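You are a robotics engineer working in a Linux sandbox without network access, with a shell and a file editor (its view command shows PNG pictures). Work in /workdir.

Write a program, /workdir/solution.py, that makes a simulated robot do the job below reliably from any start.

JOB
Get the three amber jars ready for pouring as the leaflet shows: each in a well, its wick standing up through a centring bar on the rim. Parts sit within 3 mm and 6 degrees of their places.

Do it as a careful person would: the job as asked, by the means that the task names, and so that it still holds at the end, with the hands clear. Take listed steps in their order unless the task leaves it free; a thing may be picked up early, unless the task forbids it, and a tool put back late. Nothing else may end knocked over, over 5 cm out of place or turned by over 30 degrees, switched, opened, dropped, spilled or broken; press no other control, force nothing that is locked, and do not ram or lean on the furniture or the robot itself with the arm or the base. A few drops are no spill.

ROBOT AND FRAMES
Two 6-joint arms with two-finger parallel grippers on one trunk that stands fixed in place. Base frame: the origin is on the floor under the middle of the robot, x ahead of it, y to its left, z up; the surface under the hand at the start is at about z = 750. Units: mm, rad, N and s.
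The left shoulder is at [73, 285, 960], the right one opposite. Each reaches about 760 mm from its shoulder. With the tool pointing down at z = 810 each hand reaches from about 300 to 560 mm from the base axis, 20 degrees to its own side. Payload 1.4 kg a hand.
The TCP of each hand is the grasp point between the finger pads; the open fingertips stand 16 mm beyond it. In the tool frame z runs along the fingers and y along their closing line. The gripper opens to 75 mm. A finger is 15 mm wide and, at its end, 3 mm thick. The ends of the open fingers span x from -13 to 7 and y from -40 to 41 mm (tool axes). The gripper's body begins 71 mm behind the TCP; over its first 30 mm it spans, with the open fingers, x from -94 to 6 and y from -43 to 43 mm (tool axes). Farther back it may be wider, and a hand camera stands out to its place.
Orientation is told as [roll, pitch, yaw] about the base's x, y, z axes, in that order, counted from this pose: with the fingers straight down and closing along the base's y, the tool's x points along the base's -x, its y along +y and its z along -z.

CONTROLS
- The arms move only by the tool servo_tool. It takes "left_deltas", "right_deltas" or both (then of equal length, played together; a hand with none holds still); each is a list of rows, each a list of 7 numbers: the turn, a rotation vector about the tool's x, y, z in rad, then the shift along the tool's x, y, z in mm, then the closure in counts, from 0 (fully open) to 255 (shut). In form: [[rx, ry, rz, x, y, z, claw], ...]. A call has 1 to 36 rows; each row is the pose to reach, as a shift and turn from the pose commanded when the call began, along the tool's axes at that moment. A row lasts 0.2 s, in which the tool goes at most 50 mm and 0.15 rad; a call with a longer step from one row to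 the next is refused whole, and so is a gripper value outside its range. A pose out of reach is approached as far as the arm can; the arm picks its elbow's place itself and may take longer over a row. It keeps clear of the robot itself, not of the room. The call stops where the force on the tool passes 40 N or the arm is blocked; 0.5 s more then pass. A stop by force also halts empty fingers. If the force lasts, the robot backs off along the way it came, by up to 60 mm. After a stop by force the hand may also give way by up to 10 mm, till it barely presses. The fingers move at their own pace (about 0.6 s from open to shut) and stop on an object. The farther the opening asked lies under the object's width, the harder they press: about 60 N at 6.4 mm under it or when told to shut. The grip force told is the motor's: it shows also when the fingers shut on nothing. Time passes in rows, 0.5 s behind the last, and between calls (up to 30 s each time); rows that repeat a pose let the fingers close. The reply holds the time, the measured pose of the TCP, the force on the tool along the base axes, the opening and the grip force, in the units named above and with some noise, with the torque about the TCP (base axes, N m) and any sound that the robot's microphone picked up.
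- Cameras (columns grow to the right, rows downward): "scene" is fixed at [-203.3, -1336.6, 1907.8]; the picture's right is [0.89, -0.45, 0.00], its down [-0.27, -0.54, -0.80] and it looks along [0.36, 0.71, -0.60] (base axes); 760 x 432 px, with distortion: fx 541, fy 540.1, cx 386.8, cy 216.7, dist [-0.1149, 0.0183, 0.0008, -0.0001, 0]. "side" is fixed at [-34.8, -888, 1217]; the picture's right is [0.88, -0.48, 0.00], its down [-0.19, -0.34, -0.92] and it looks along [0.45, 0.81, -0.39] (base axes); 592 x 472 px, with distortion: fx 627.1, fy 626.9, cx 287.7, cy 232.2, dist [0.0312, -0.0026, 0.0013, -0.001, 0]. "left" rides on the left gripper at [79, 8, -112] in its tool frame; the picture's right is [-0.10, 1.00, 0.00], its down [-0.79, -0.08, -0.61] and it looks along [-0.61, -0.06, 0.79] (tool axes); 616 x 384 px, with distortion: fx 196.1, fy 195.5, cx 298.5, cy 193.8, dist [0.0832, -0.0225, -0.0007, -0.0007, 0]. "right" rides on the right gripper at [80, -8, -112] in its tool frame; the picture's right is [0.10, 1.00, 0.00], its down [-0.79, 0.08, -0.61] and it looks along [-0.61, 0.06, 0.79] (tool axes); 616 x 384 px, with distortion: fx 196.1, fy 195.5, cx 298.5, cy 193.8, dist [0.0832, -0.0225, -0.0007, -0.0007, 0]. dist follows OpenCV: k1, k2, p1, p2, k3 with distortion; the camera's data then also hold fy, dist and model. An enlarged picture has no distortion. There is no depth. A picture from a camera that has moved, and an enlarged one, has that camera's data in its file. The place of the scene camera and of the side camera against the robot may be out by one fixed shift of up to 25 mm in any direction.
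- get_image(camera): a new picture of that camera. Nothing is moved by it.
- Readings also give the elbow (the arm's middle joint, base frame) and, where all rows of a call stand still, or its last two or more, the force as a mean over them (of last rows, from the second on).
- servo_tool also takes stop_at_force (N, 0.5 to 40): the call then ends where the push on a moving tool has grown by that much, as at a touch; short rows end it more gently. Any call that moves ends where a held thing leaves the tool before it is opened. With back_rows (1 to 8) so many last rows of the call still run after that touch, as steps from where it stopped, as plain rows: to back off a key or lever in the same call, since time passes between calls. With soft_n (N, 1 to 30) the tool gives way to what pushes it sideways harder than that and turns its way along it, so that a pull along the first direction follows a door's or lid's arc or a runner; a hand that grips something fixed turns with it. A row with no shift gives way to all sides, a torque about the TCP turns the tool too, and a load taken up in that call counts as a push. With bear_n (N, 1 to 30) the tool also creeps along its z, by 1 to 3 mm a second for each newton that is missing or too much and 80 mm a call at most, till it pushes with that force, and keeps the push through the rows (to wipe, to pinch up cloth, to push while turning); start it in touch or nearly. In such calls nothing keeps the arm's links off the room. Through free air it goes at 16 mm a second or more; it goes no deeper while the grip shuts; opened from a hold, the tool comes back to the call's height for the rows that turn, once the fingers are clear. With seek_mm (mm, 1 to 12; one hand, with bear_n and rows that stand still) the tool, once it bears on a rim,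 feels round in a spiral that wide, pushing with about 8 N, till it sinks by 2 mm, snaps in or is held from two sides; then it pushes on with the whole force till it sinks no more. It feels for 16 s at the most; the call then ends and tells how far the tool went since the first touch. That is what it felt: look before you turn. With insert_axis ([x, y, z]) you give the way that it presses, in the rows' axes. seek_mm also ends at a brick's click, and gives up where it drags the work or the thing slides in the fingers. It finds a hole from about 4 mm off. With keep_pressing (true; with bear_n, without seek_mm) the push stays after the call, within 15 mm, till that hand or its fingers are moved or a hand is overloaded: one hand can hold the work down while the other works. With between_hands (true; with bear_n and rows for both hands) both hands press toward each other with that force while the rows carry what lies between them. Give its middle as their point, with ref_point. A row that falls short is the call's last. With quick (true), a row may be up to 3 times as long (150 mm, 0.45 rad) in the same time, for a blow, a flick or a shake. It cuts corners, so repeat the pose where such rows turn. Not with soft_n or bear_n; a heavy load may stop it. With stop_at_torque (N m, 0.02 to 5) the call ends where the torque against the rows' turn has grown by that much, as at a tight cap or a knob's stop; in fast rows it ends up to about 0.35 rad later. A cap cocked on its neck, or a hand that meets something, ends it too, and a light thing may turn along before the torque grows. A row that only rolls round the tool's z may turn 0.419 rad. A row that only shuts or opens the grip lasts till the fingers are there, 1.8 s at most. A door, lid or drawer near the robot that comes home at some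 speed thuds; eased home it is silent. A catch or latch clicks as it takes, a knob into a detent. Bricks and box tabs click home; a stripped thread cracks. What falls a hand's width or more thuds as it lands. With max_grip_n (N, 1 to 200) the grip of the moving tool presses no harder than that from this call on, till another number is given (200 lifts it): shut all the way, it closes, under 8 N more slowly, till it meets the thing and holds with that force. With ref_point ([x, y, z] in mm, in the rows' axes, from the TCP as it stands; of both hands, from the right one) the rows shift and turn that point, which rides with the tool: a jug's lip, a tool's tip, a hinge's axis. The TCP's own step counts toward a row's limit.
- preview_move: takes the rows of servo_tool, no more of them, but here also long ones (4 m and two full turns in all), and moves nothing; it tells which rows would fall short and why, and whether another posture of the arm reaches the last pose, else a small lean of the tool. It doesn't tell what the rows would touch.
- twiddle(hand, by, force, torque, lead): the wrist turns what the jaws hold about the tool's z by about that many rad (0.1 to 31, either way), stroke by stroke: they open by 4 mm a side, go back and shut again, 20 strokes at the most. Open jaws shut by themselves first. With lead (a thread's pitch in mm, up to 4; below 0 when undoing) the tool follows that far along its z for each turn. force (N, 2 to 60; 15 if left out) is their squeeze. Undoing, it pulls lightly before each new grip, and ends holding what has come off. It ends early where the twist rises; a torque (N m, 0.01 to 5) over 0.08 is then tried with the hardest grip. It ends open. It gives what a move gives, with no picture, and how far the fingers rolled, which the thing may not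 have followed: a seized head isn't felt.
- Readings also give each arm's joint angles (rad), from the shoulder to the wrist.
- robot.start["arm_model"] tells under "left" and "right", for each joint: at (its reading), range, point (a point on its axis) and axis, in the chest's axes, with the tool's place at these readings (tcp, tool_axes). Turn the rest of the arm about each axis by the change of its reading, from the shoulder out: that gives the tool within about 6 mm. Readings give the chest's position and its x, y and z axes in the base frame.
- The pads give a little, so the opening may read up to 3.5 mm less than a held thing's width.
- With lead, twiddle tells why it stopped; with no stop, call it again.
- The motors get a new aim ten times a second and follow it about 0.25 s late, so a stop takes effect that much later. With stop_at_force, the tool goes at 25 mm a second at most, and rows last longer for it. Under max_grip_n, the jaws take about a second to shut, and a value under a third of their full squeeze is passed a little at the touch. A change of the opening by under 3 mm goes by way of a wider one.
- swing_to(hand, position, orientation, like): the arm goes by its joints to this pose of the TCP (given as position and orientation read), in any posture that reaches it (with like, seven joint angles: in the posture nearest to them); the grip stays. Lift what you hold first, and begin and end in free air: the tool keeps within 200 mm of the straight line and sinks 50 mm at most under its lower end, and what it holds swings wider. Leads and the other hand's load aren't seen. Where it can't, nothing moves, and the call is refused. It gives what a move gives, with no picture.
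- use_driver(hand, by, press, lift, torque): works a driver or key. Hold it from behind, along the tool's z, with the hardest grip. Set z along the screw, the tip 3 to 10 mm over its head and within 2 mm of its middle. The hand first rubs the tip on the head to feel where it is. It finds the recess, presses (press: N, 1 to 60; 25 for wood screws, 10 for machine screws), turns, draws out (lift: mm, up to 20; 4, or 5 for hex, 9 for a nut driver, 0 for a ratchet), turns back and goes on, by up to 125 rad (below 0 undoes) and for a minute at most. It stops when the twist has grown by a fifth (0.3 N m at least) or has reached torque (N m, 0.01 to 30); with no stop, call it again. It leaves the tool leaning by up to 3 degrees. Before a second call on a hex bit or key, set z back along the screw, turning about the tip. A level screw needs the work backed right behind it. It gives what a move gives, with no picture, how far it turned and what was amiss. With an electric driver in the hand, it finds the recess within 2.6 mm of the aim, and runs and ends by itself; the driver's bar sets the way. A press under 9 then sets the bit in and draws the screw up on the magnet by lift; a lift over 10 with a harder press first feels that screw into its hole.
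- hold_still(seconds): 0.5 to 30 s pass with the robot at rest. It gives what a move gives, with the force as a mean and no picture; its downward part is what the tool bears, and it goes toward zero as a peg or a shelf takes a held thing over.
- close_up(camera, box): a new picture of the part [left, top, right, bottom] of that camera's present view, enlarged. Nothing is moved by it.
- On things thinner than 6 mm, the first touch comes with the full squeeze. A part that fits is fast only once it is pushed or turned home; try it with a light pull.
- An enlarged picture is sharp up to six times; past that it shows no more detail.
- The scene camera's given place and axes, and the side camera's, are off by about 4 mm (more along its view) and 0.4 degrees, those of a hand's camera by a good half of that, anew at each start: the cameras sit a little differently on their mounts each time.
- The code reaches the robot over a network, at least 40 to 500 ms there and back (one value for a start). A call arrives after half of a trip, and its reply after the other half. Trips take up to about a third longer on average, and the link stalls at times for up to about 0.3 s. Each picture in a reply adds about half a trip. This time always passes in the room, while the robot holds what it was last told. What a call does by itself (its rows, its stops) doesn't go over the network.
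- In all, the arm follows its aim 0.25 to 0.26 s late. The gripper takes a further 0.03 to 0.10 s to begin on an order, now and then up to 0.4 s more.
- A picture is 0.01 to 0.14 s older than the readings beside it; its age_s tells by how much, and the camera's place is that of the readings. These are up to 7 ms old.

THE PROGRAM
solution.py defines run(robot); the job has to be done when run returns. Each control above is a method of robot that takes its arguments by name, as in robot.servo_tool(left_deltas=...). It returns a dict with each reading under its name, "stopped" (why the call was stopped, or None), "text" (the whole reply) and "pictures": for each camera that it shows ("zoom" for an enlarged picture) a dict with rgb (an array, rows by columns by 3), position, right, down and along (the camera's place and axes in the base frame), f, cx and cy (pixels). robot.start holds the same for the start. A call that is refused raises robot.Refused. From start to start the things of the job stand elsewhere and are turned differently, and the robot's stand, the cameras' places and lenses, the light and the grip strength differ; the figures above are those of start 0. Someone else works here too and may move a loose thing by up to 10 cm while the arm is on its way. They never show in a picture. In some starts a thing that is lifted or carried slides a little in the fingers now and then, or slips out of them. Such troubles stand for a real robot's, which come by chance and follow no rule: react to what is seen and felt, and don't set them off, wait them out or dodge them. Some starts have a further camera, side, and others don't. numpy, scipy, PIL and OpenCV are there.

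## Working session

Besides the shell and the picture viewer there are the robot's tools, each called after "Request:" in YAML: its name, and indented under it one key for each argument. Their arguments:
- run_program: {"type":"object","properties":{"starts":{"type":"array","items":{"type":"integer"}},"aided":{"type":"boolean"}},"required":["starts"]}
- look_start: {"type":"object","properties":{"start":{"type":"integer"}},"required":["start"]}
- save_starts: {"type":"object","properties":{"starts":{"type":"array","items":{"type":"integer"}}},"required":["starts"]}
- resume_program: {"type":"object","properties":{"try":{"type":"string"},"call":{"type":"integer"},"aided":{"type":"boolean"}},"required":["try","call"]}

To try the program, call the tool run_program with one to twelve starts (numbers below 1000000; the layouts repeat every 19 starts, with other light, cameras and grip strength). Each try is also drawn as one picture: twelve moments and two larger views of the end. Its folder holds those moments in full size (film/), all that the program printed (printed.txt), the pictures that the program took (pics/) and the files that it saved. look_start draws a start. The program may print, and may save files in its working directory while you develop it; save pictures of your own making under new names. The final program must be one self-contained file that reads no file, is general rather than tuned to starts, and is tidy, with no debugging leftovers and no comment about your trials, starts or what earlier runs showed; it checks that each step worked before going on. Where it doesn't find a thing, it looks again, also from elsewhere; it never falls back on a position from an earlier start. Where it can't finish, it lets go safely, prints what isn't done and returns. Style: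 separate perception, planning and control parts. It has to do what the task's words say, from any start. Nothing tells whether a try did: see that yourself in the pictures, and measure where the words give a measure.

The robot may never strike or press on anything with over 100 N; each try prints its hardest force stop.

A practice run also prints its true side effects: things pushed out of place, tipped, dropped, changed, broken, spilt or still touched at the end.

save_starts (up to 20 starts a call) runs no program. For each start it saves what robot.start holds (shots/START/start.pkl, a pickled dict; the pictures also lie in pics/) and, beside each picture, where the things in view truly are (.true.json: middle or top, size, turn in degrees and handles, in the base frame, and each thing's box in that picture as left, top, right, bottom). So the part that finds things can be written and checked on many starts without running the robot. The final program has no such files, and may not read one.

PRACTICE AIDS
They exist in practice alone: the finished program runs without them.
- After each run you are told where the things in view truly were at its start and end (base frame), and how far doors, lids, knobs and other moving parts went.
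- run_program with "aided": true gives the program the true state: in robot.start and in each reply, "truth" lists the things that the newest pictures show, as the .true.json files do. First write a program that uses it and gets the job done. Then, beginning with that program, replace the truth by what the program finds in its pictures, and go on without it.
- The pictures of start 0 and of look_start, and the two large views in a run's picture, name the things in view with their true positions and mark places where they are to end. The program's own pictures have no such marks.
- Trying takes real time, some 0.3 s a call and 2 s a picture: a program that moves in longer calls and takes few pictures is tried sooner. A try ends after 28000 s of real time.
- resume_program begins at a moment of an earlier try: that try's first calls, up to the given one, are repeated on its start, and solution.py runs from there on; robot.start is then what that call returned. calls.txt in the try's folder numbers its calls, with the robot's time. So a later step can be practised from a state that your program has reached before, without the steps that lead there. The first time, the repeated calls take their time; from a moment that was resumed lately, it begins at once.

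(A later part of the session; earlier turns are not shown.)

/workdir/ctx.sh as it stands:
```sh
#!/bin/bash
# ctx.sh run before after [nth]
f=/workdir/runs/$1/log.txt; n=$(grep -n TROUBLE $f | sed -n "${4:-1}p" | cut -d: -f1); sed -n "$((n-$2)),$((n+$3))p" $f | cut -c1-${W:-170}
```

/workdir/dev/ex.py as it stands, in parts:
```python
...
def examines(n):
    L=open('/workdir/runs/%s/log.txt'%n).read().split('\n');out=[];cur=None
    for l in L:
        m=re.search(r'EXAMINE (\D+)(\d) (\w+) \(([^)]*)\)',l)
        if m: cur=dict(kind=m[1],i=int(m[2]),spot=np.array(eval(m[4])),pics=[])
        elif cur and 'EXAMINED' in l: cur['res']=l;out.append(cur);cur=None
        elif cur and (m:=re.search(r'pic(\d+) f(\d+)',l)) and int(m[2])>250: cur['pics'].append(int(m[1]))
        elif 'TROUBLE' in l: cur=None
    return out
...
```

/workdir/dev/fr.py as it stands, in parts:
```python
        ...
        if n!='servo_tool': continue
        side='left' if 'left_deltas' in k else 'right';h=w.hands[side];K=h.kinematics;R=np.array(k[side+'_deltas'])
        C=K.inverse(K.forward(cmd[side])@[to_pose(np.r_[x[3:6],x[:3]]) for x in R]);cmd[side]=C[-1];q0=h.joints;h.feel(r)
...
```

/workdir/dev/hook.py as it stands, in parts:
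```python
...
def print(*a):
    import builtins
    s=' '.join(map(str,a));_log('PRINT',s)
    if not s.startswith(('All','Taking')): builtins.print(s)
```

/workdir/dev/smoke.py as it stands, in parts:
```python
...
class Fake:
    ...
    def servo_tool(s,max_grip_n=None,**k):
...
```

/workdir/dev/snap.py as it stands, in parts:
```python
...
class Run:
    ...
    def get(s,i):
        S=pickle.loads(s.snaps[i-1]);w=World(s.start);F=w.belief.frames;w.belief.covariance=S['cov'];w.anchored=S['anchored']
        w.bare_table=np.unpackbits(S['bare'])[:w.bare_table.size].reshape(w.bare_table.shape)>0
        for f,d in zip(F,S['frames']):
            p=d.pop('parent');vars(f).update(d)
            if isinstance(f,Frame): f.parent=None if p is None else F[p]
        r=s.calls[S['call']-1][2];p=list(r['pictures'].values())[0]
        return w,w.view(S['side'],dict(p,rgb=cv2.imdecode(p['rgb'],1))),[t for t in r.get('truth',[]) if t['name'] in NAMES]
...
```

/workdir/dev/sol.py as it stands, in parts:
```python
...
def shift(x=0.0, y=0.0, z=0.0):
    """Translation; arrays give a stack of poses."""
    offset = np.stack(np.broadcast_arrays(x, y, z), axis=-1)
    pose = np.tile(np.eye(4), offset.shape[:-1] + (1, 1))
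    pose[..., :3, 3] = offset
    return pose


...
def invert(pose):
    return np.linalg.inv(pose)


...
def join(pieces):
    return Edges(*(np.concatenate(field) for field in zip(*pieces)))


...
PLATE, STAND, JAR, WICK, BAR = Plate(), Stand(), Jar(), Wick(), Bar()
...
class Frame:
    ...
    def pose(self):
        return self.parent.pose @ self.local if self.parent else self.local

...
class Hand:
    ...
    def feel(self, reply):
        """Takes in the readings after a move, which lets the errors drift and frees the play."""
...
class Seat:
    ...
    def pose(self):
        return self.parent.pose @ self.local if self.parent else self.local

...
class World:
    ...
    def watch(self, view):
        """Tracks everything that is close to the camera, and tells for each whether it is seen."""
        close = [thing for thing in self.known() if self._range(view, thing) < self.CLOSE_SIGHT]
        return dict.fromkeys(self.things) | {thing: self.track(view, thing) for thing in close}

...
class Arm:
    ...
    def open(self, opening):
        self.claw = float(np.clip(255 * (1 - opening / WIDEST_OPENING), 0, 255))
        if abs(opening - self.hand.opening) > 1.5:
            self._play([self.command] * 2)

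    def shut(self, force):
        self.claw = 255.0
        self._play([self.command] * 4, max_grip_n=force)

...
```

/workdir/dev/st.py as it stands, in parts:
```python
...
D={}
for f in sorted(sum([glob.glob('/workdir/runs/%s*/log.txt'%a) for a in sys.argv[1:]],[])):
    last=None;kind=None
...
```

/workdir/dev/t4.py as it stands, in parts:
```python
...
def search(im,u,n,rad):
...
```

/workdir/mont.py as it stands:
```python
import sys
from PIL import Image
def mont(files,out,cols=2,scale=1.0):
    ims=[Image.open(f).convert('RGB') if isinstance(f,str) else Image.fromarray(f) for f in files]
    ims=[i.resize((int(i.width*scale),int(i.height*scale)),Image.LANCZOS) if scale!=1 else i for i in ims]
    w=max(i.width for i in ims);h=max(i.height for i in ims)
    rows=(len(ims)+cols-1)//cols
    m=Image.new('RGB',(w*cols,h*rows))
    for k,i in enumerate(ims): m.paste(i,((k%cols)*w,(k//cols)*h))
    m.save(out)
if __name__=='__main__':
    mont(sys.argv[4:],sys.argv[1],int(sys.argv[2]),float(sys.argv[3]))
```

```bash
cd /workdir; ./ctx.sh 017_start60 32 1
```

```text
120  326     slide (0.4,-1.6,-16.9) miss (-0.3,-1.1,0.2) q [-1 -1  1  0  3 -1]
121  329     slide (0.3,1.1,-25.2) miss (-0.9,1.2,-0.7) q [3 0 2 0 1 0]
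122         pic50 f555 plate:100e1~1.5 stand:98e5 bar1:97 wick1:100e5
123  332     slide (0.3,-1.4,-5.8) miss (0.1,0.6,0.4) q [ 1  0 -1  2 -2  0]
124  334     shut 1.3
125  337     lift 22 went (0.4,-0.1,23.7)
126         pic51 f551 plate:100e1 stand:37/100e5~3.2 bar1:100e3 wick1:100 wick2!:9/8e5
126  337   held (-1.1,0.7,-1.1) 
126  337 PLACE wick1 on jar0 (0.0,0.0,7.0)
128         pic52 f196 plate:100e5~2.6 bar0:100 bar1:95
129         pic53 f496 plate:100e3 jar0:87/87 jar1:94e2 jar2:100 wick0:100e2 wick1:100
130  350     slide (1.2,2.6,-7.3) miss (0.3,-1.2,-1.0) q [-2  2  1  0  0 -1]
131  357     settle (-0.3,1.2,-57.0) miss (0.7,-0.2,0.7) q [ 0  0 -3  1  3  0]
132         pic54 f554 plate:100e2~1.2 jar0:93 jar1:100e2 jar2:93e5 wick1:100e3
133  364     settle (-1.0,1.0,-0.4) miss (-0.1,-0.3,0.6) q [ 0 -1 -1  2  0 -1]
134         pic55 f554 plate:100e2 jar0:93 jar1:100e2 jar2:94e5 wick1:100e3
135  367     slide (0.1,0.7,-7.0) miss (-1.1,-0.9,-0.8) q [ 0 -2  7 -2  3  3]
136         pic56 f554 plate:100e3 jar0:94 jar1:100e2 jar2:92e5 wick1:100e2
137  373     settle (1.2,0.9,7.4) miss (0.6,-0.1,1.9) q [-1 -5  2 -3  0  2]
138         pic57 f554 plate:100e2 jar0:92 jar1:100e2 jar2:94e5 wick1:100e3
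139  377     slide (-0.1,-0.5,-8.2) miss (-0.7,-0.8,-1.3) q [-1  0  5 -3  0 -2]
140         pic58 f554 plate:100e3 jar0:93 jar1:100e2 jar2:94e5 wick1:100e2
141  384     settle (1.4,0.3,8.2) miss (-0.9,0.4,-1.5) q [ 2 -1  7 -6  1  0]
142         pic59 f554 plate:100e2 jar0:93 jar1:100e2 jar2:94e5 wick1:100e2
143  387     slide (1.0,-0.0,-4.9) miss (-0.4,-0.6,-0.4) q [0 1 0 2 2 0]
144         pic60 f554 plate:98e2 jar0:93 jar1:100e2 jar2:92e5 wick1:100e2
146  394     lift 50 went (-0.7,0.1,52.7)
147         pic61 f559 plate:100e3 jar0:89 jar1:97e3 jar2:100 wick0:100e3 wick1:97e6~1.3
147  394   PLACED wick1 0.45 (-0.3,1.3,-0.0,-0.1,-0.0,0.0) 
147  394 PICK wick2 right (521.2,-300.0,755.9) tilt 0 cost 0.8 lean 30 q [ 0.   0.5  1.8  0.2  1.6 -0. ] open 30 
150         pic62 f196 plate:100e4~3.0 stand:100e3 bar0:99 bar1:100
151         pic63 f557 plate:100e1 stand:96e3 jar1:100e2 bar0:75/86 bar1:92 wick2!:5/17e5
151  401 TROUBLE the wick is not seen where it should be
151  401 PRINT Taking stock again: the wick is not seen where it should be.
```

```bash
cd /workdir; python mont.py /tmp/a.png 3 0.8 runs/017_start54/ov051.jpg runs/017_start54/ov052.jpg runs/017_start54/ov072.jpg runs/017_start60/ov049.jpg runs/017_start60/ov050.jpg runs/017_start60/ov051.jpg; cat dev/t11.py; cd dev; python t11.py 017_start60 right 120 126; grep -n "PICK wick" ../runs/017_start60/log.txt
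```

```text
from snap import *
r=Run(sys.argv[1]);side=sys.argv[2];K=Kinematics(side,r.start)
for i in range(int(sys.argv[3]),int(sys.argv[4])):
    n,k,q=r.calls[i-1]
    if n=='servo_tool':
        rows=np.array(k[side+'_deltas']);print(i,len(rows),'last',rows[-1,3:6],'pos',q[side+'_position'],'F',q[side+'_contact_force'],'open',q[side+'_opening'],'q',q[side+'_joint angles'])
120 7 last [ 6.6  0.5 17.9] pos [461.9, -322.2, 861.6] F [1.0, 0.0, 0.7] open 30.2 q [-0.044, 0.405, 0.0, 1.822, 0.536, 1.616, 0.059]
121 9 last [ 9.1  0.4 23.4] pos [461.6, -319.9, 835.6] F [-0.4, -0.3, -0.7] open 30.2 q [-0.038, 0.449, 0.0, 1.871, 0.447, 1.611, 0.059]
123 6 last [2.5 0.1 5.8] pos [462.4, -320.5, 830.4] F [0.5, 0.1, -0.5] open 30.2 q [-0.04, 0.459, 0.0, 1.878, 0.428, 1.611, 0.059]
124 4 last [ 0. -0.  0.] pos [463.7, -321.1, 831.2] F [1.3, 1.1, 2.6] open 1.3 q [-0.04, 0.459, 0.0, 1.878, 0.422, 1.618, 0.059]
125 10 last [-11.2  -0.2 -23.1] pos [463.9, -321.2, 855.0] F [0.7, -0.3, -0.5] open 1.3 q [-0.038, 0.412, 0.0, 1.841, 0.497, 1.623, 0.061]
79: 90  242 PICK wick0 right (409.5,-345.4,756.0) tilt 0 cost 0.7 lean 20 q [-0.1  0.3  2.1  0.3  1.6 -0. ] open 30 
101:115  315 PICK wick1 right (465.8,-322.3,756.0) tilt 0 cost 0.7 lean 20 q [-0.   0.5  1.9  0.4  1.6  0.1] open 30 
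133:147  394 PICK wick2 right (521.2,-300.0,755.9) tilt 0 cost 0.8 lean 30 q [ 0.   0.5  1.8  0.2  1.6 -0. ] open 30 
146:161  422 PICK wick2 right (508.3,-348.7,760.0) tilt 96 cost 8.4 lean 65 q [-0.5  1.1  1.2  0.9  1.   1. ] open 16 TIP
```

View /tmp/a.png

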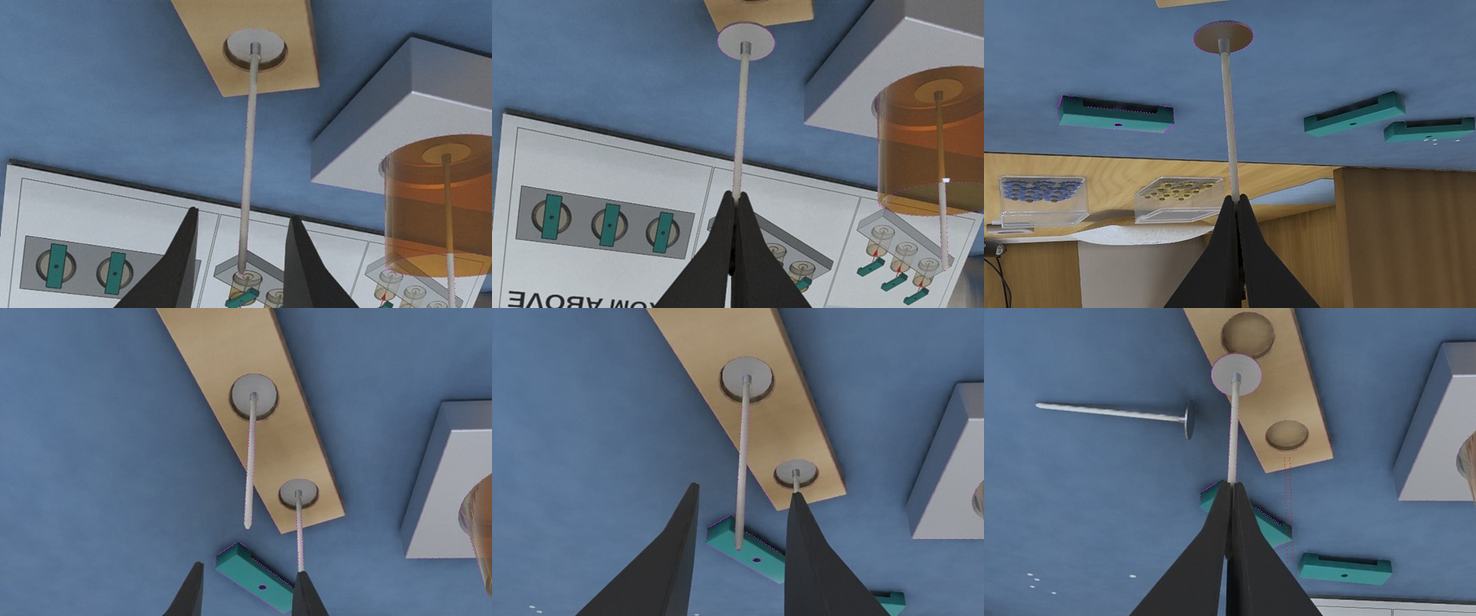

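```bash
cd /workdir/dev; cat > wp.py <<'E'
# statistics of wick picks: wp.py 015 017
from snap import *
import re
rows=[]
for d in sorted(sum((glob.glob('/workdir/runs/%s*'%a) for a in sys.argv[1:]),[])):
    n=os.path.basename(d);r=Run(n);L=open(d+'/log.txt').read().split('\n');cur=None
    for i,l in enumerate(L):
        if ' PICK ' in l: cur=l.split()
        if ' shut ' in l and cur[3].startswith('wick') and 'pic' in L[i+2]:
            c=int(l.split()[0]);side=cur[4];k=int(re.search(r'pic(\d+)',L[i+2])[1])
            a,b,e=(r.calls[j][2] for j in(c-2,c-1,c));dq=1e3*np.delete(np.subtract(b[side+'_joint angles'],a[side+'_joint angles']),2)
            w,v,T=r.get(k-1);w.watch(v);h=w.hands[side];h.feel(a);t=w.wicks[int(cur[3][-1])]
            if t.parent is not w.stand: continue
            pocket=w.stand.pose@shift(STAND.POCKETS[int(cur[3][-1])],0,6);rel=invert(h.pose)@t.pose;p=invert(h.pose)@pocket
            m=re.search(r'stand\S*',L[i+2]);top=(rel@shift(z=70))[1,3]
            rows.append((np.abs(dq).max(),'%s %s top %.1f pocket %.1f dq %s dF %s %s %s'%(n[1:3]+n[9:],cur[3][-1],top,p[1,3],dq.round().astype(int),np.subtract(b[side+'_contact_force'],a[side+'_contact_force']),m[0] if m else '',L[i+1].split()[-1]),top,p[1,3],m[0] if m else ''))
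print(len(rows),'sd top %.2f pocket %.2f'%tuple(np.sqrt(np.mean([np.square(x[2:4]) for x in rows],0))),'max',np.abs([x[2:4] for x in rows]).max(0))
for x in rows:
    if x[0]>1.5 or abs(x[3])>1.8 or re.search(r':[1-6]?\d/',x[4]): print(x[1])
E
python wp.py 015 016 017
```

```text
96 sd top 0.59 pocket 0.62 max [1.7 1.8]
1538 2 top -0.1 pocket -0.1 dq [ 0 -2  0  0  0  0] dF [ 2.5  0.3 -0.9] stand:100e2 (1.0,0.2,23.4)
1538 1 top 0.1 pocket 0.2 dq [-2 -2  0 -1 -2  0] dF [ 1.7  1.4 -0.6] stand:100e5 (-0.9,0.4,22.9)
1539 0 top 1.6 pocket 1.7 dq [ 0  0  0  0 -2  0] dF [-0.4 -0.5 -0.1] stand:97e6 (1.6,0.1,23.5)
1539 2 top 1.0 pocket 1.3 dq [ 1  1  0 -4  2  0] dF [-3.4 -0.2  0.6] stand:100e1 (1.7,-0.1,24.6)
1540 2 top -0.0 pocket -0.2 dq [ 0  0  0 -2  2  0] dF [-1.2  0.   0.2] stand:100e2 (0.3,0.0,22.6)
1541 2 top 0.0 pocket -0.0 dq [2 0 0 0 0 1] dF [-0.8  0.7  1. ] stand:100e1 (0.6,-0.1,24.2)
1542 0 top 0.4 pocket 0.2 dq [ 0  2 -2  3  0 -4] dF [-1.1  0.9 -0.6] stand:92e6 (1.1,0.1,25.1)
1542 1 top -0.3 pocket -0.2 dq [-2  0  0  0  0 -2] dF [ 2.1 -0.2  1.5] stand:93e4 (0.1,-0.5,24.9)
1543 1 top -0.1 pocket -0.1 dq [-2  0  0  0  0  0] dF [ 0.6 -0.2  1.1] stand:98e5 (0.2,1.1,23.4)
1543 2 top 0.2 pocket 0.2 dq [0 0 0 0 2 0] dF [ 0.  -0.1  0.4] stand:97e1 (0.3,0.4,23.6)
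1544 2 top -0.0 pocket -0.0 dq [-1  0  0 -2 -1  0] dF [ 1.7  0.2 -0.2] stand:92e1~1.2 (0.4,-1.0,24.0)
1545 2 top 0.4 pocket 0.2 dq [-2  0  0  0  0  2] dF [ 2.5 -0.6  0.3] stand:100e2 (0.6,-0.8,24.0)
1545 1 top -0.3 pocket -0.3 dq [ 0  0 -2  0  0  0] dF [-0.2 -1.  -0.6] stand:97e5 (0.6,0.5,24.0)
1545 0 top -0.4 pocket -0.4 dq [-2  2  0  0  0 -2] dF [ 0.2 -0.1  1.1] stand:97 (-0.0,-0.3,23.0)
1546 0 top 0.7 pocket 0.7 dq [-2  0 -3 -1  0  2] dF [ 1.6  0.  -0.1] stand:96e3~1.8 (1.3,-0.6,24.0)
1546 2 top 0.5 pocket 0.9 dq [ -2   0 -14   7   0   0] dF [ 7.  -1.3  0. ] stand:92e2~1.3 (2.6,0.2,25.7)
1547 0 top -0.8 pocket -0.7 dq [-2  0  0  0  0 -1] dF [ 0.1 -1.6  0.9] stand:98~1.2 (-0.3,-0.5,22.8)
1547 2 top -0.0 pocket 0.1 dq [ 0  1  0  0  0 -2] dF [ 1.5 -1.2  1.3] stand:100e1~1.2 (-0.1,-0.8,23.9)
1548 2 top 0.1 pocket 0.3 dq [-2  0  0  0  0  0] dF [ 0.  -0.1  0.7] stand:100e2~1.4 (1.1,-0.9,24.2)
1549 0 top 0.4 pocket 0.3 dq [-1  0  0 -6  0  0] dF [-1.1  1.5 -0.6] stand:82/86e6 (-0.5,-0.3,23.5)
1549 1 top -0.9 pocket -0.7 dq [-2 -2  2 -2  0  0] dF [ 1.2 -1.9  1.2] stand:92e4 (1.4,0.3,24.4)
1549 2 top -0.4 pocket -0.5 dq [ 0  2 -7  3  1  0] dF [-2.1  0.5  0.4] stand:95e1~1.3 (3.3,0.5,25.4)
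1612 1 top 0.5 pocket 0.3 dq [ 0  0  0 -2  0  0] dF [ 0.7 -1.7  1. ] stand:98e4 (-0.2,0.6,23.5)
1612 2 top 0.1 pocket 0.1 dq [-2  0  0 -3  0  1] dF [ 0.4 -0.2  0.9] stand:95e1 (1.5,-0.1,24.2)
1612 0 top 1.4 pocket 1.3 dq [  0   0  -5 -23   2  -4] dF [-2.   2.4  2.1] stand:41/93~7.8 (-0.4,-0.5,25.9)
1614 0 top -0.0 pocket -0.3 dq [-2  0  0  0  0  0] dF [0.9 0.5 0.2] stand:89e6 (0.3,0.0,23.2)
1614 1 top -0.7 pocket -0.7 dq [-2  0  0  0  0 -2] dF [-0.5 -0.1  0.6] stand:95e4 (-0.1,-0.5,24.5)
1617 1 top 0.3 pocket 0.4 dq [2 0 0 0 0 0] dF [-0.2 -0.1  1.5] stand:88e4~1.0 (0.6,-0.8,23.5)
1617 2 top -0.8 pocket -0.8 dq [ 0  0 -2  0  0  0] dF [ 3.2 -0.2  0.5] stand:87/87e1 (0.5,-0.8,21.9)
162 2 top -0.5 pocket -0.4 dq [-2  0  0  0  0  0] dF [-0.4 -1.1 -0.5] stand:100e2 (0.8,-0.5,23.3)
162 1 top -0.5 pocket -0.5 dq [-2  0  0  0  0 -2] dF [-0.6 -0.4  0.4] stand:100e5 (0.8,0.0,23.3)
165 0 top -0.9 pocket -1.1 dq [-1  0  0  0 -2 -2] dF [0.1 0.8 1.5] stand:96 (0.2,-0.2,23.3)
165 2 top -0.9 pocket -0.8 dq [ 0  0  0 -2 -2  0] dF [-0.1 -1.1 -0.9] stand:100e2~1.6 (-0.4,0.9,22.4)
168 0 top -0.4 pocket -0.5 dq [ 0  2  0  0 -1  0] dF [-4.   1.4  0.1] stand:97e3~1.0 (-0.0,0.2,24.4)
168 1 top 0.3 pocket 0.4 dq [ 0 -2  2 -2  0  0] dF [ 4.2 -1.4  0.7] stand:94e4~2.1 (1.1,-0.1,24.9)
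168 2 top 1.7 pocket 1.8 dq [-1 -1  0 -2  0 -2] dF [ 2.1 -0.9  1.5] stand:100e2~1.7 (2.8,-1.5,25.5)
1750 1 top 0.1 pocket -0.2 dq [ 2  0  0 -1  3  0] dF [0.9 0.  0.5] stand:92e4 (1.2,-0.1,23.0)
1750 2 top 0.4 pocket 0.4 dq [ 0 -1  0  0 -3  0] dF [2.2 0.5 0.3] stand:76/76e1 (2.5,0.9,24.2)
1750 0 top 0.0 pocket -0.2 dq [-1  0  2  0  0  0] dF [-1.1  1.1 -1.2] stand:97e6 (0.7,-0.7,24.5)
1751 0 top -0.5 pocket -0.6 dq [0 0 0 0 0 2] dF [-2.5  0.  -0.1] stand:93e6 (1.0,-0.5,23.4)
1751 1 top -0.5 pocket -0.4 dq [  2   0   0 -11   0   0] dF [ 2.  -0.9 -0.8] stand:94e5 (1.5,0.3,24.0)
1752 1 top -0.2 pocket -0.0 dq [2 0 0 0 0 0] dF [-1.8 -1.1 -0.7] stand:92e5 (0.7,0.6,23.8)
1752 2 top -1.1 pocket -1.2 dq [ 0  0 -2  0  0 -2] dF [1.9 0.1 0.7] stand:85/100e1 (1.7,0.3,24.6)
1753 1 top 0.2 pocket 0.2 dq [ 0  0  2 -2  0  0] dF [3.5 0.8 0.6] stand:98e4 (1.2,0.4,23.7)
1753 2 top 0.2 pocket 0.1 dq [ 0  0 -2  0  0  0] dF [-0.8 -0.5 -1.6] stand:100e1 (1.3,0.5,23.8)
1754 1 top 0.2 pocket 0.1 dq [2 0 0 0 3 0] dF [ 1.4 -0.5 -0.3] stand:100e3 (0.9,-0.2,24.9)
1754 2 top 0.4 pocket 0.3 dq [ 0  2 -2  2  2 -1] dF [-2.3 -2.   0.7]  (2.2,0.2,26.3)
1754 0 top -0.6 pocket -0.7 dq [ 2  0  0  0 -2  0] dF [-1.8  2.   1.4]  (0.9,-0.6,27.9)
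1754 0 top 0.6 pocket -0.1 dq [ 2  0 -3  1  0  0] dF [ 0.7 -0.1  1.1]  (1.5,-0.2,26.9)
1754 0 top 0.2 pocket 0.3 dq [ 0  0 -2  0  2 -2] dF [-2.5  1.4  1.3]  (-0.3,0.2,24.7)
1754 0 top -0.3 pocket -0.4 dq [0 0 0 0 2 0] dF [ 0.4 -0.6 -0.2]  (0.9,-2.7,28.8)
1754 0 top 1.5 pocket 0.9 dq [-2  0 -7  2  0 -2] dF [ 3.6 -3.  -0.1]  (2.4,-1.6,27.1)
1754 0 top -0.6 pocket -0.8 dq [2 0 2 0 1 0] dF [-0.6  0.1 -0.2]  (1.1,-0.1,25.5)
1755 0 top -0.1 pocket -0.2 dq [-2  0  0  0  0  0] dF [1.2 0.1 1.7] stand:91e6 (1.0,0.1,23.2)
1755 1 top -0.5 pocket -0.5 dq [ 0  0  0 -9  0  0] dF [2.2 0.3 0.8] stand:96e4 (1.0,0.1,23.4)
1755 2 top 0.2 pocket 0.0 dq [0 2 0 0 0 0] dF [-1.8 -1.7  1.5] stand:86/96e1 (0.7,-0.1,24.1)
1756 0 top -0.3 pocket -0.4 dq [2 0 0 0 0 0] dF [-0.1 -0.1  0.9] stand:90e6 (1.5,-0.2,23.6)
1756 1 top 0.4 pocket 0.5 dq [ 0 -2  0  0  0  2] dF [2.5 1.1 0.1] stand:94e4 (0.8,-0.3,24.7)
1756 2 top -1.5 pocket -1.8 dq [0 1 0 0 0 0] dF [-2.3  1.3 -0.7] stand:94e1~2.0 (0.8,1.0,22.7)
1757 2 top -0.3 pocket -0.2 dq [-2  2  0  0  0  0] dF [-0.9 -0.9  1.6] stand:75/82e2 (1.3,-0.1,23.0)
1758 0 top 0.3 pocket 0.4 dq [ 0  0  0 -2  0  0] dF [ 1.4 -0.1  0.6] stand:96e6 (-1.0,-0.3,24.0)
1758 2 top -0.0 pocket 0.2 dq [ 0  0  0 -4 -1  0] dF [-1.  -0.4  0.7] stand:92e1~1.1 (1.9,0.2,24.5)
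1759 2 top 0.3 pocket 0.3 dq [ 0  0  0  0 -2  0] dF [-2.5  0.1  0.4] stand:97e2~1.0 (0.1,-0.1,23.1)
1759 1 top -0.4 pocket -0.4 dq [-2  0  0  0  0  0] dF [0.9 0.7 1.1] stand:95e5 (1.7,0.3,22.5)
1760 0 top -0.7 pocket -0.8 dq [ 0  0  0 -3  0  0] dF [0.9 0.7 1.7] stand:97 (1.8,-0.4,23.4)
1760 1 top -0.6 pocket -0.8 dq [ 0  0  0 -6  7  0] dF [0.8 1.  3.1] stand:37/100e5~3.2 (0.4,-0.1,23.7)
1761 0 top 0.6 pocket 0.4 dq [0 0 0 0 0 2] dF [-0.5  0.6 -0.3] stand:88e6 (1.1,-0.3,23.6)
1761 1 top -0.6 pocket -0.6 dq [ 0  0 -2  0  0  0] dF [-0.7 -0.4  1.5] stand:91e4 (0.4,0.5,25.3)
```

```bash
cd /workdir/dev; python - <<'E'
from snap import *
S={}
for d in sorted(glob.glob('/workdir/runs/017*')):
    r=Run(os.path.basename(d))
    for (n0,k0,a),(n,k,b) in zip(r.calls,r.calls[1:]):
        if n=='servo_tool' and isinstance(a,dict) and isinstance(b,dict):
            side='left' if 'left_deltas' in k else 'right';rows=np.array(k[side+'_deltas'])
            if np.abs(rows[:,:6]).max()<1e-6:
                key=('shut %d'%(round(b[side+'_opening']/10)*10) if 'max_grip_n' in k else 'open from %d'%(round(a[side+'_opening']/10)*10))
                S.setdefault(key,[]).append(1e3*np.delete(np.subtract(b[side+'_joint angles'],a[side+'_joint angles']),2))
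for k,v in S.items(): v=np.array(v);print(k,len(v),'mean',v.mean(0),'sd',v.std(0),'J4 min/max',v[:,3].min().round(),v[:,3].max().round())
r=Run('017_start60')
for i in (124,125,126): print(r.calls[i-1][0],{k:np.round(v,4).tolist() if k!='camera' else v for k,v in r.calls[i-1][1].items()})
E
grep -n "^12[2-6]" ../runs/017_start60/calls.txt | cut -c1-120; grep -n "stand:41/93" -B4 ../runs/016_start12/log.txt | cut -c1-120
```

```text
122:122 329.6 s close_up
123:123 332.3 s servo_tool
124:124 334.2 s servo_tool
125:125 337.2 s servo_tool
126:126 337.7 s close_up
208-231         pic93 f557 stand:95 bar2:99 wick0:98e5
209-232  576     slide (1.0,0.9,-6.7) miss (-1.7,-0.2,1.4) q [ 3 -5  3  3  1 -1]
210-233  578     shut 1.0
211-234  581     lift 22 went (-0.4,-0.5,25.9)
212:235         pic94 f549 stand:41/93~7.8 bar2:100 wick0:55/93~11.8Traceback (most recent call last):
  File "<stdin>", line 9, in <module>
KeyError: 'left_opening'
```

```bash
cd /workdir/dev; python - <<'E'
from snap import *
S={}
for d in sorted(glob.glob('/workdir/runs/017*')):
    r=Run(os.path.basename(d));C=[c for c in r.calls if isinstance(c[2],dict) and 'left_opening' in c[2]]
    for (n0,k0,a),(n,k,b) in zip(C,C[1:]):
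        if n=='servo_tool':
            side='left' if 'left_deltas' in k else 'right';rows=np.array(k[side+'_deltas'])
            if np.abs(rows[:,:6]).max()<1e-6:
                key=('shut %d'%(round(b[side+'_opening']/10)*10) if 'max_grip_n' in k else 'open from %d'%(round(a[side+'_opening']/10)*10))
                S.setdefault(key,[]).append(1e3*np.delete(np.subtract(b[side+'_joint angles'],a[side+'_joint angles']),2))
for k,v in S.items(): v=np.array(v);print(k,len(v),'mean',v.mean(0),'sd',v.std(0),'J4 min/max',v[:,3].min().round(),v[:,3].max().round())
E
```

```text
shut 50 36 mean [-0.1  0.2  0.2 -0.5 -0.6  0.3] sd [1.2 0.8 2.2 2.9 1.3 1.1] J4 min/max -9.0 6.0
open from 50 36 mean [ 0.1  0.1  0.4 -1.4 -0.   0.1] sd [1.3 0.9 2.3 3.7 1.1 0.3] J4 min/max -17.0 2.0
open from 70 36 mean [ 0.3  0.   0.4  0.3 -0.1 -0.4] sd [1.  0.5 1.3 1.2 0.6 1.3] J4 min/max -3.0 3.0
shut 0 44 mean [ 0.3  0.1 -0.3 -0.8  0.3 -0. ] sd [1.1 0.6 1.4 2.4 1.5 0.8] J4 min/max -11.0 2.0
open from 0 44 mean [ 0.  -0.1  0.  -0.4  0.   0.1] sd [1.2 0.7 1.5 1.6 1.  0.8] J4 min/max -6.0 4.0
open from 30 79 mean [ 0.  -0.1 -0.8  1.1  0.2 -0.1] sd [1.  0.8 2.2 2.8 0.9 0.7] J4 min/max -5.0 12.0
shut 20 39 mean [ 0.1 -0.1 -0.3 -0.6 -0.2 -0.2] sd [1.3 1.1 1.8 2.  0.9 0.7] J4 min/max -7.0 5.0
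open from 20 39 mean [ 0.2  0.1 -0.3 -0.2  0.4  0.2] sd [1.  0.8 0.9 1.6 1.1 0.9] J4 min/max -6.0 4.0
open from 80 9 mean [ 0.3  0.2  0.   0.2  0.2 -0.1] sd [0.9 0.6 0.9 1.4 1.1 0.6] J4 min/max -1.0 4.0
```

```bash
cd /workdir; cat > solution.py <<'E'
import numpy as np,cv2
def run(robot):
    ims=[]
    def pic(tag,r=None):
        p=robot.close_up(camera='right',box=[235,60,375,147])['pictures']['zoom'];im=np.array(p['rgb']).copy();cv2.putText(im,tag,(5,20),0,.7,(255,255,0),2);ims.append(im)
        if r: print(tag,r['right_position'],r['right_opening'],r['right_contact_force'],r['right_joint angles'])
    pic('before')
    pic('shut',robot.servo_tool(right_deltas=[[0,0,0,0,0,0,255]]*4,max_grip_n=60))
    for k in range(4): pic('up%d'%k,robot.servo_tool(right_deltas=[[0,0,0,-1.7*i/2,0,-4.7*i/2,255] for i in(1,2,2)]))
    cv2.imwrite('seq.png',np.vstack([np.hstack(ims[:3]),np.hstack(ims[3:])])[...,::-1])
E
cd dev; python - <<'E'
from snap import *
r=Run('017_start60')
for i in (122,126): print(r.calls[i-1][1])
E
```

```text
{'camera': 'right', 'box': [184, 86, 406, 224]}
{'camera': 'right', 'box': [187, 88, 409, 227]}
```

Request:
resume_program:
  try: "017_start60"
  call: 123

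```text
start 60: the program ran to its end; ended at 345 s after 11 calls; force stops 0; side effects: wj wick1 is still touched; picture: runs/018_start60/film.png
truly, at the start (base frame, mm): amber votive jar middle [566.0, 238.0, 779.0], turned -130.0 degrees; waxed votive wick middle [408.0, -344.0, 797.0], turned -68.0 degrees; teal centring bar middle [600.0, -322.0, 756.0], turned -139.0 degrees; amber votive jar middle [627.0, -155.0, 779.0], turned -89.0 degrees; waxed votive wick middle [464.0, -322.0, 797.0], turned -68.0 degrees; teal centring bar middle [390.0, -108.0, 756.0], turned -111.0 degrees; amber votive jar middle [408.0, 117.0, 779.0], turned -161.0 degrees; waxed votive wick middle [520.0, -299.0, 797.0], turned -68.0 degrees; teal centring bar middle [674.0, -245.0, 756.0], turned 81.0 degrees; green plastic wax scraper middle [250.0, -730.0, 753.0], turned -85.0 degrees; yellow sponge middle [160.0, -730.0, 763.0]; cream jar candle middle [60.0, -715.0, 784.0], turned 180.0 degrees; blue dried flower middle [332.0, -755.0, 756.0], turned -132.0 degrees; blue dried flower middle [360.0, -755.0, 756.0], turned -150.0 degrees; blue dried flower middle [347.0, -770.0, 761.0], turned -172.0 degrees; wick stand middle [464.0, -322.0, 755.0], turned -68.0 degrees
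truly, at the end (base frame, mm): amber votive jar middle [515.0, -12.0, 791.0], turned -151.0 degrees; waxed votive wick middle [513.0, -188.0, 810.0], turned -55.0 degrees; teal centring bar middle [600.0, -322.0, 756.0], turned -139.0 degrees; amber votive jar middle [515.0, -99.0, 791.0], turned -69.0 degrees; waxed votive wick middle [459.0, -322.0, 809.0], turned -72.0 degrees; teal centring bar middle [390.0, -108.0, 756.0], turned -111.0 degrees; amber votive jar middle [514.0, -188.0, 791.0], turned 160.0 degrees; waxed votive wick middle [518.0, -300.0, 797.0], turned -68.0 degrees; teal centring bar middle [674.0, -245.0, 756.0], turned 81.0 degrees; wick stand middle [462.0, -321.0, 755.0], turned -69.0 degrees; cooling plate middle [515.0, -100.0, 762.0], turned -90.0 degrees; leaflet middle [839.0, -128.0, 883.0], turned -93.0 degrees; yellow dried flower middle [502.0, -744.0, 756.0], turned -103.0 degrees; yellow dried flower middle [530.0, -745.0, 756.0], turned -138.0 degrees; yellow dried flower middle [558.0, -745.0, 756.0], turned -136.0 degrees; yellow dried flower middle [517.0, -759.0, 761.0], turned -170.0 degrees
shut [464.1, -321.6, 832.0] 1.3 [2.1, 0.1, 2.7] [-0.04, 0.456, 0.0, 1.878, 0.422, 1.62, 0.059]
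up0 [463.8, -321.9, 833.4] 1.3 [0.3, 0.8, 0.0] [-0.04, 0.452, 0.0, 1.876, 0.426, 1.621, 0.059]
up1 [463.4, -321.3, 835.1] 1.3 [0.1, 0.6, -2.0] [-0.038, 0.449, 0.0, 1.876, 0.431, 1.621, 0.059]
up2 [458.9, -321.8, 836.6] 1.3 [-0.1, 0.0, -0.8] [-0.04, 0.447, 0.0, 1.866, 0.464, 1.621, 0.059]
up3 [459.1, -322.2, 842.2] 1.3 [-0.4, -0.3, -1.5] [-0.042, 0.436, 0.0, 1.857, 0.483, 1.621, 0.059]
```

```bash
cd /workdir; python mont.py /tmp/a.png 1 0.75 runs/018_start60/seq.png
```

```text
(no output)
```

View /tmp/a.png

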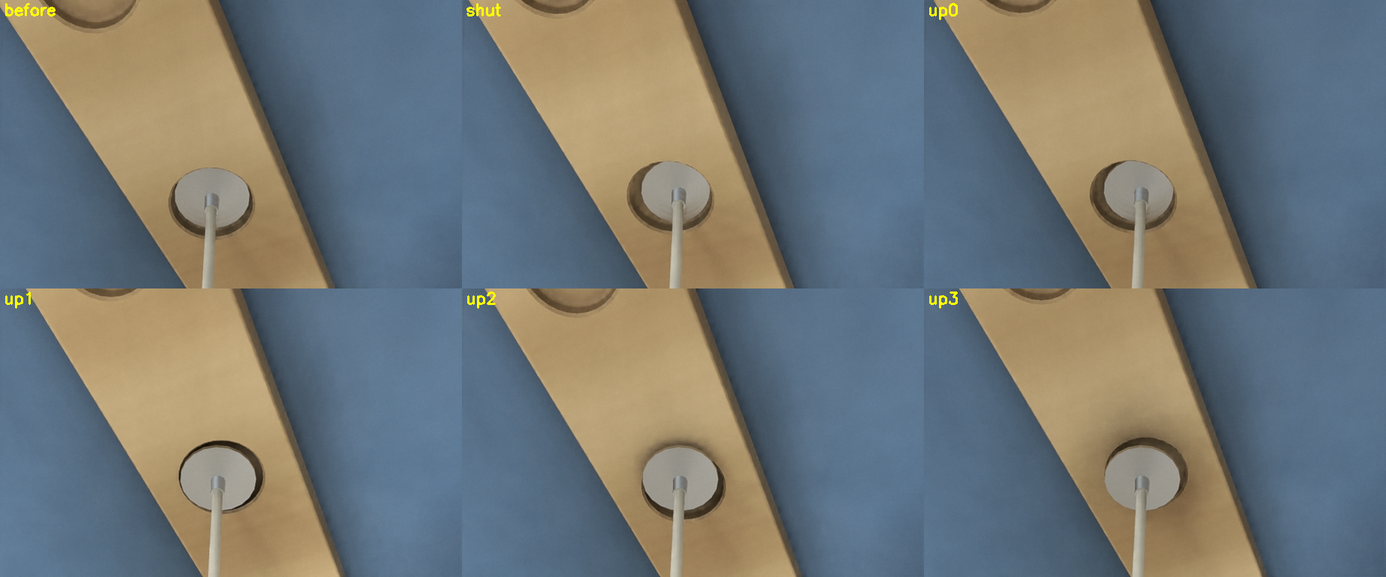

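```bash
cd /workdir; cat > /tmp/trial.py <<'E'
import numpy as np,cv2
def run(robot):
    ims=[];c=lambda o:255*(1-o/75);out=[]
    def pic(tag):
        p=robot.close_up(camera='right',box=[250,90,353,154])['pictures']['zoom'];im=np.array(p['rgb'])[60:300,180:420].copy();cv2.putText(im,tag,(5,20),0,.6,(255,255,0),2);ims.append(cv2.resize(im,(160,160),interpolation=cv2.INTER_AREA))
    def rows(cl,**k): return robot.servo_tool(right_deltas=[[0,0,0,0,0,0,x] for x in cl],**k)
    M=dict(old=lambda:rows([255]*4,max_grip_n=60),soft=lambda:rows([255]*4,max_grip_n=4),ramp=lambda:rows([c(o) for o in(16,10,7,4,.9,.9)],max_grip_n=200))
    last=np.array([462.4,-320.5,830.4]);t=332.3
    for k,m in enumerate(ORDER):
        if isinstance(m,tuple): r=robot.servo_tool(right_deltas=[[0,0,0,*m,c(30)]]*3)
        else:
            pic('');r=M[m]();pic(m);out.append('%s %s %s F%s dt%.1f'%(m,np.round(r['right_position']-last,1),r['right_opening'],r['right_contact_force'][2],r['t']-t));r=rows([c(30)]*2,max_grip_n=200)
        last=np.array(r['right_position']);t=r['t']
    open('out.txt','w').write('\n'.join(out));cv2.imwrite('seq.png',np.vstack([np.hstack(ims[::2]),np.hstack(ims[1::2])])[...,::-1])
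E
(cat /tmp/trial.py; echo "ORDER=['soft','soft','ramp','ramp','old','old','old','soft']") > solution.py
```

```text
(no output)
```

Request:
resume_program:
  try: "017_start60"
  call: 123

```text
start 60: the program ran to its end; ended at 376 s after 32 calls; force stops 0; side effects: none; picture: runs/019_start60/film.png
truly, at the start (base frame, mm): amber votive jar middle [566.0, 238.0, 779.0], turned -130.0 degrees; waxed votive wick middle [408.0, -344.0, 797.0], turned -68.0 degrees; teal centring bar middle [600.0, -322.0, 756.0], turned -139.0 degrees; amber votive jar middle [627.0, -155.0, 779.0], turned -89.0 degrees; waxed votive wick middle [464.0, -322.0, 797.0], turned -68.0 degrees; teal centring bar middle [390.0, -108.0, 756.0], turned -111.0 degrees; amber votive jar middle [408.0, 117.0, 779.0], turned -161.0 degrees; waxed votive wick middle [520.0, -299.0, 797.0], turned -68.0 degrees; teal centring bar middle [674.0, -245.0, 756.0], turned 81.0 degrees; green plastic wax scraper middle [250.0, -730.0, 753.0], turned -85.0 degrees; yellow sponge middle [160.0, -730.0, 763.0]; cream jar candle middle [60.0, -715.0, 784.0], turned 180.0 degrees; blue dried flower middle [332.0, -755.0, 756.0], turned -132.0 degrees; blue dried flower middle [360.0, -755.0, 756.0], turned -150.0 degrees; blue dried flower middle [347.0, -770.0, 761.0], turned -172.0 degrees; wick stand middle [464.0, -322.0, 755.0], turned -68.0 degrees
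truly, at the end (base frame, mm): amber votive jar middle [515.0, -12.0, 791.0], turned -151.0 degrees; waxed votive wick middle [513.0, -188.0, 810.0], turned -55.0 degrees; teal centring bar middle [600.0, -322.0, 756.0], turned -139.0 degrees; amber votive jar middle [515.0, -99.0, 791.0], turned -69.0 degrees; waxed votive wick middle [464.0, -320.0, 797.0], turned -71.0 degrees; teal centring bar middle [390.0, -108.0, 756.0], turned -111.0 degrees; amber votive jar middle [514.0, -188.0, 791.0], turned 160.0 degrees; waxed votive wick middle [520.0, -299.0, 797.0], turned -68.0 degrees; teal centring bar middle [674.0, -245.0, 756.0], turned 81.0 degrees; wick stand middle [464.0, -321.0, 755.0], turned -68.0 degrees; cooling plate middle [515.0, -100.0, 762.0], turned -90.0 degrees; leaflet middle [839.0, -128.0, 883.0], turned -93.0 degrees; yellow dried flower middle [502.0, -744.0, 756.0], turned -103.0 degrees; yellow dried flower middle [530.0, -745.0, 756.0], turned -138.0 degrees; yellow dried flower middle [558.0, -745.0, 756.0], turned -136.0 degrees; yellow dried flower middle [517.0, -759.0, 761.0], turned -170.0 degrees
```

```bash
cd /workdir; cat runs/019_start60/out.txt
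```

```text
soft [ 0.5 -0.2 -0.3] 1.3 F-0.3 dt4.0
soft [-0.1 -0.3  0. ] 1.4 F0.9 dt4.0
ramp [0. 0. 0.] 1.1 F0.1 dt3.1
ramp [0. 0. 0.] 1.3 F0.7 dt3.0
old [ 0.   0.  -0.1] 1.3 F1.0 dt2.6
old [ 0.   0.  -0.1] 1.3 F0.9 dt2.6
old [ 0.   0.  -0.1] 1.3 F0.5 dt2.6
soft [-0.1 -0.1  0. ] 2.0 F-0.1 dt3.9
```

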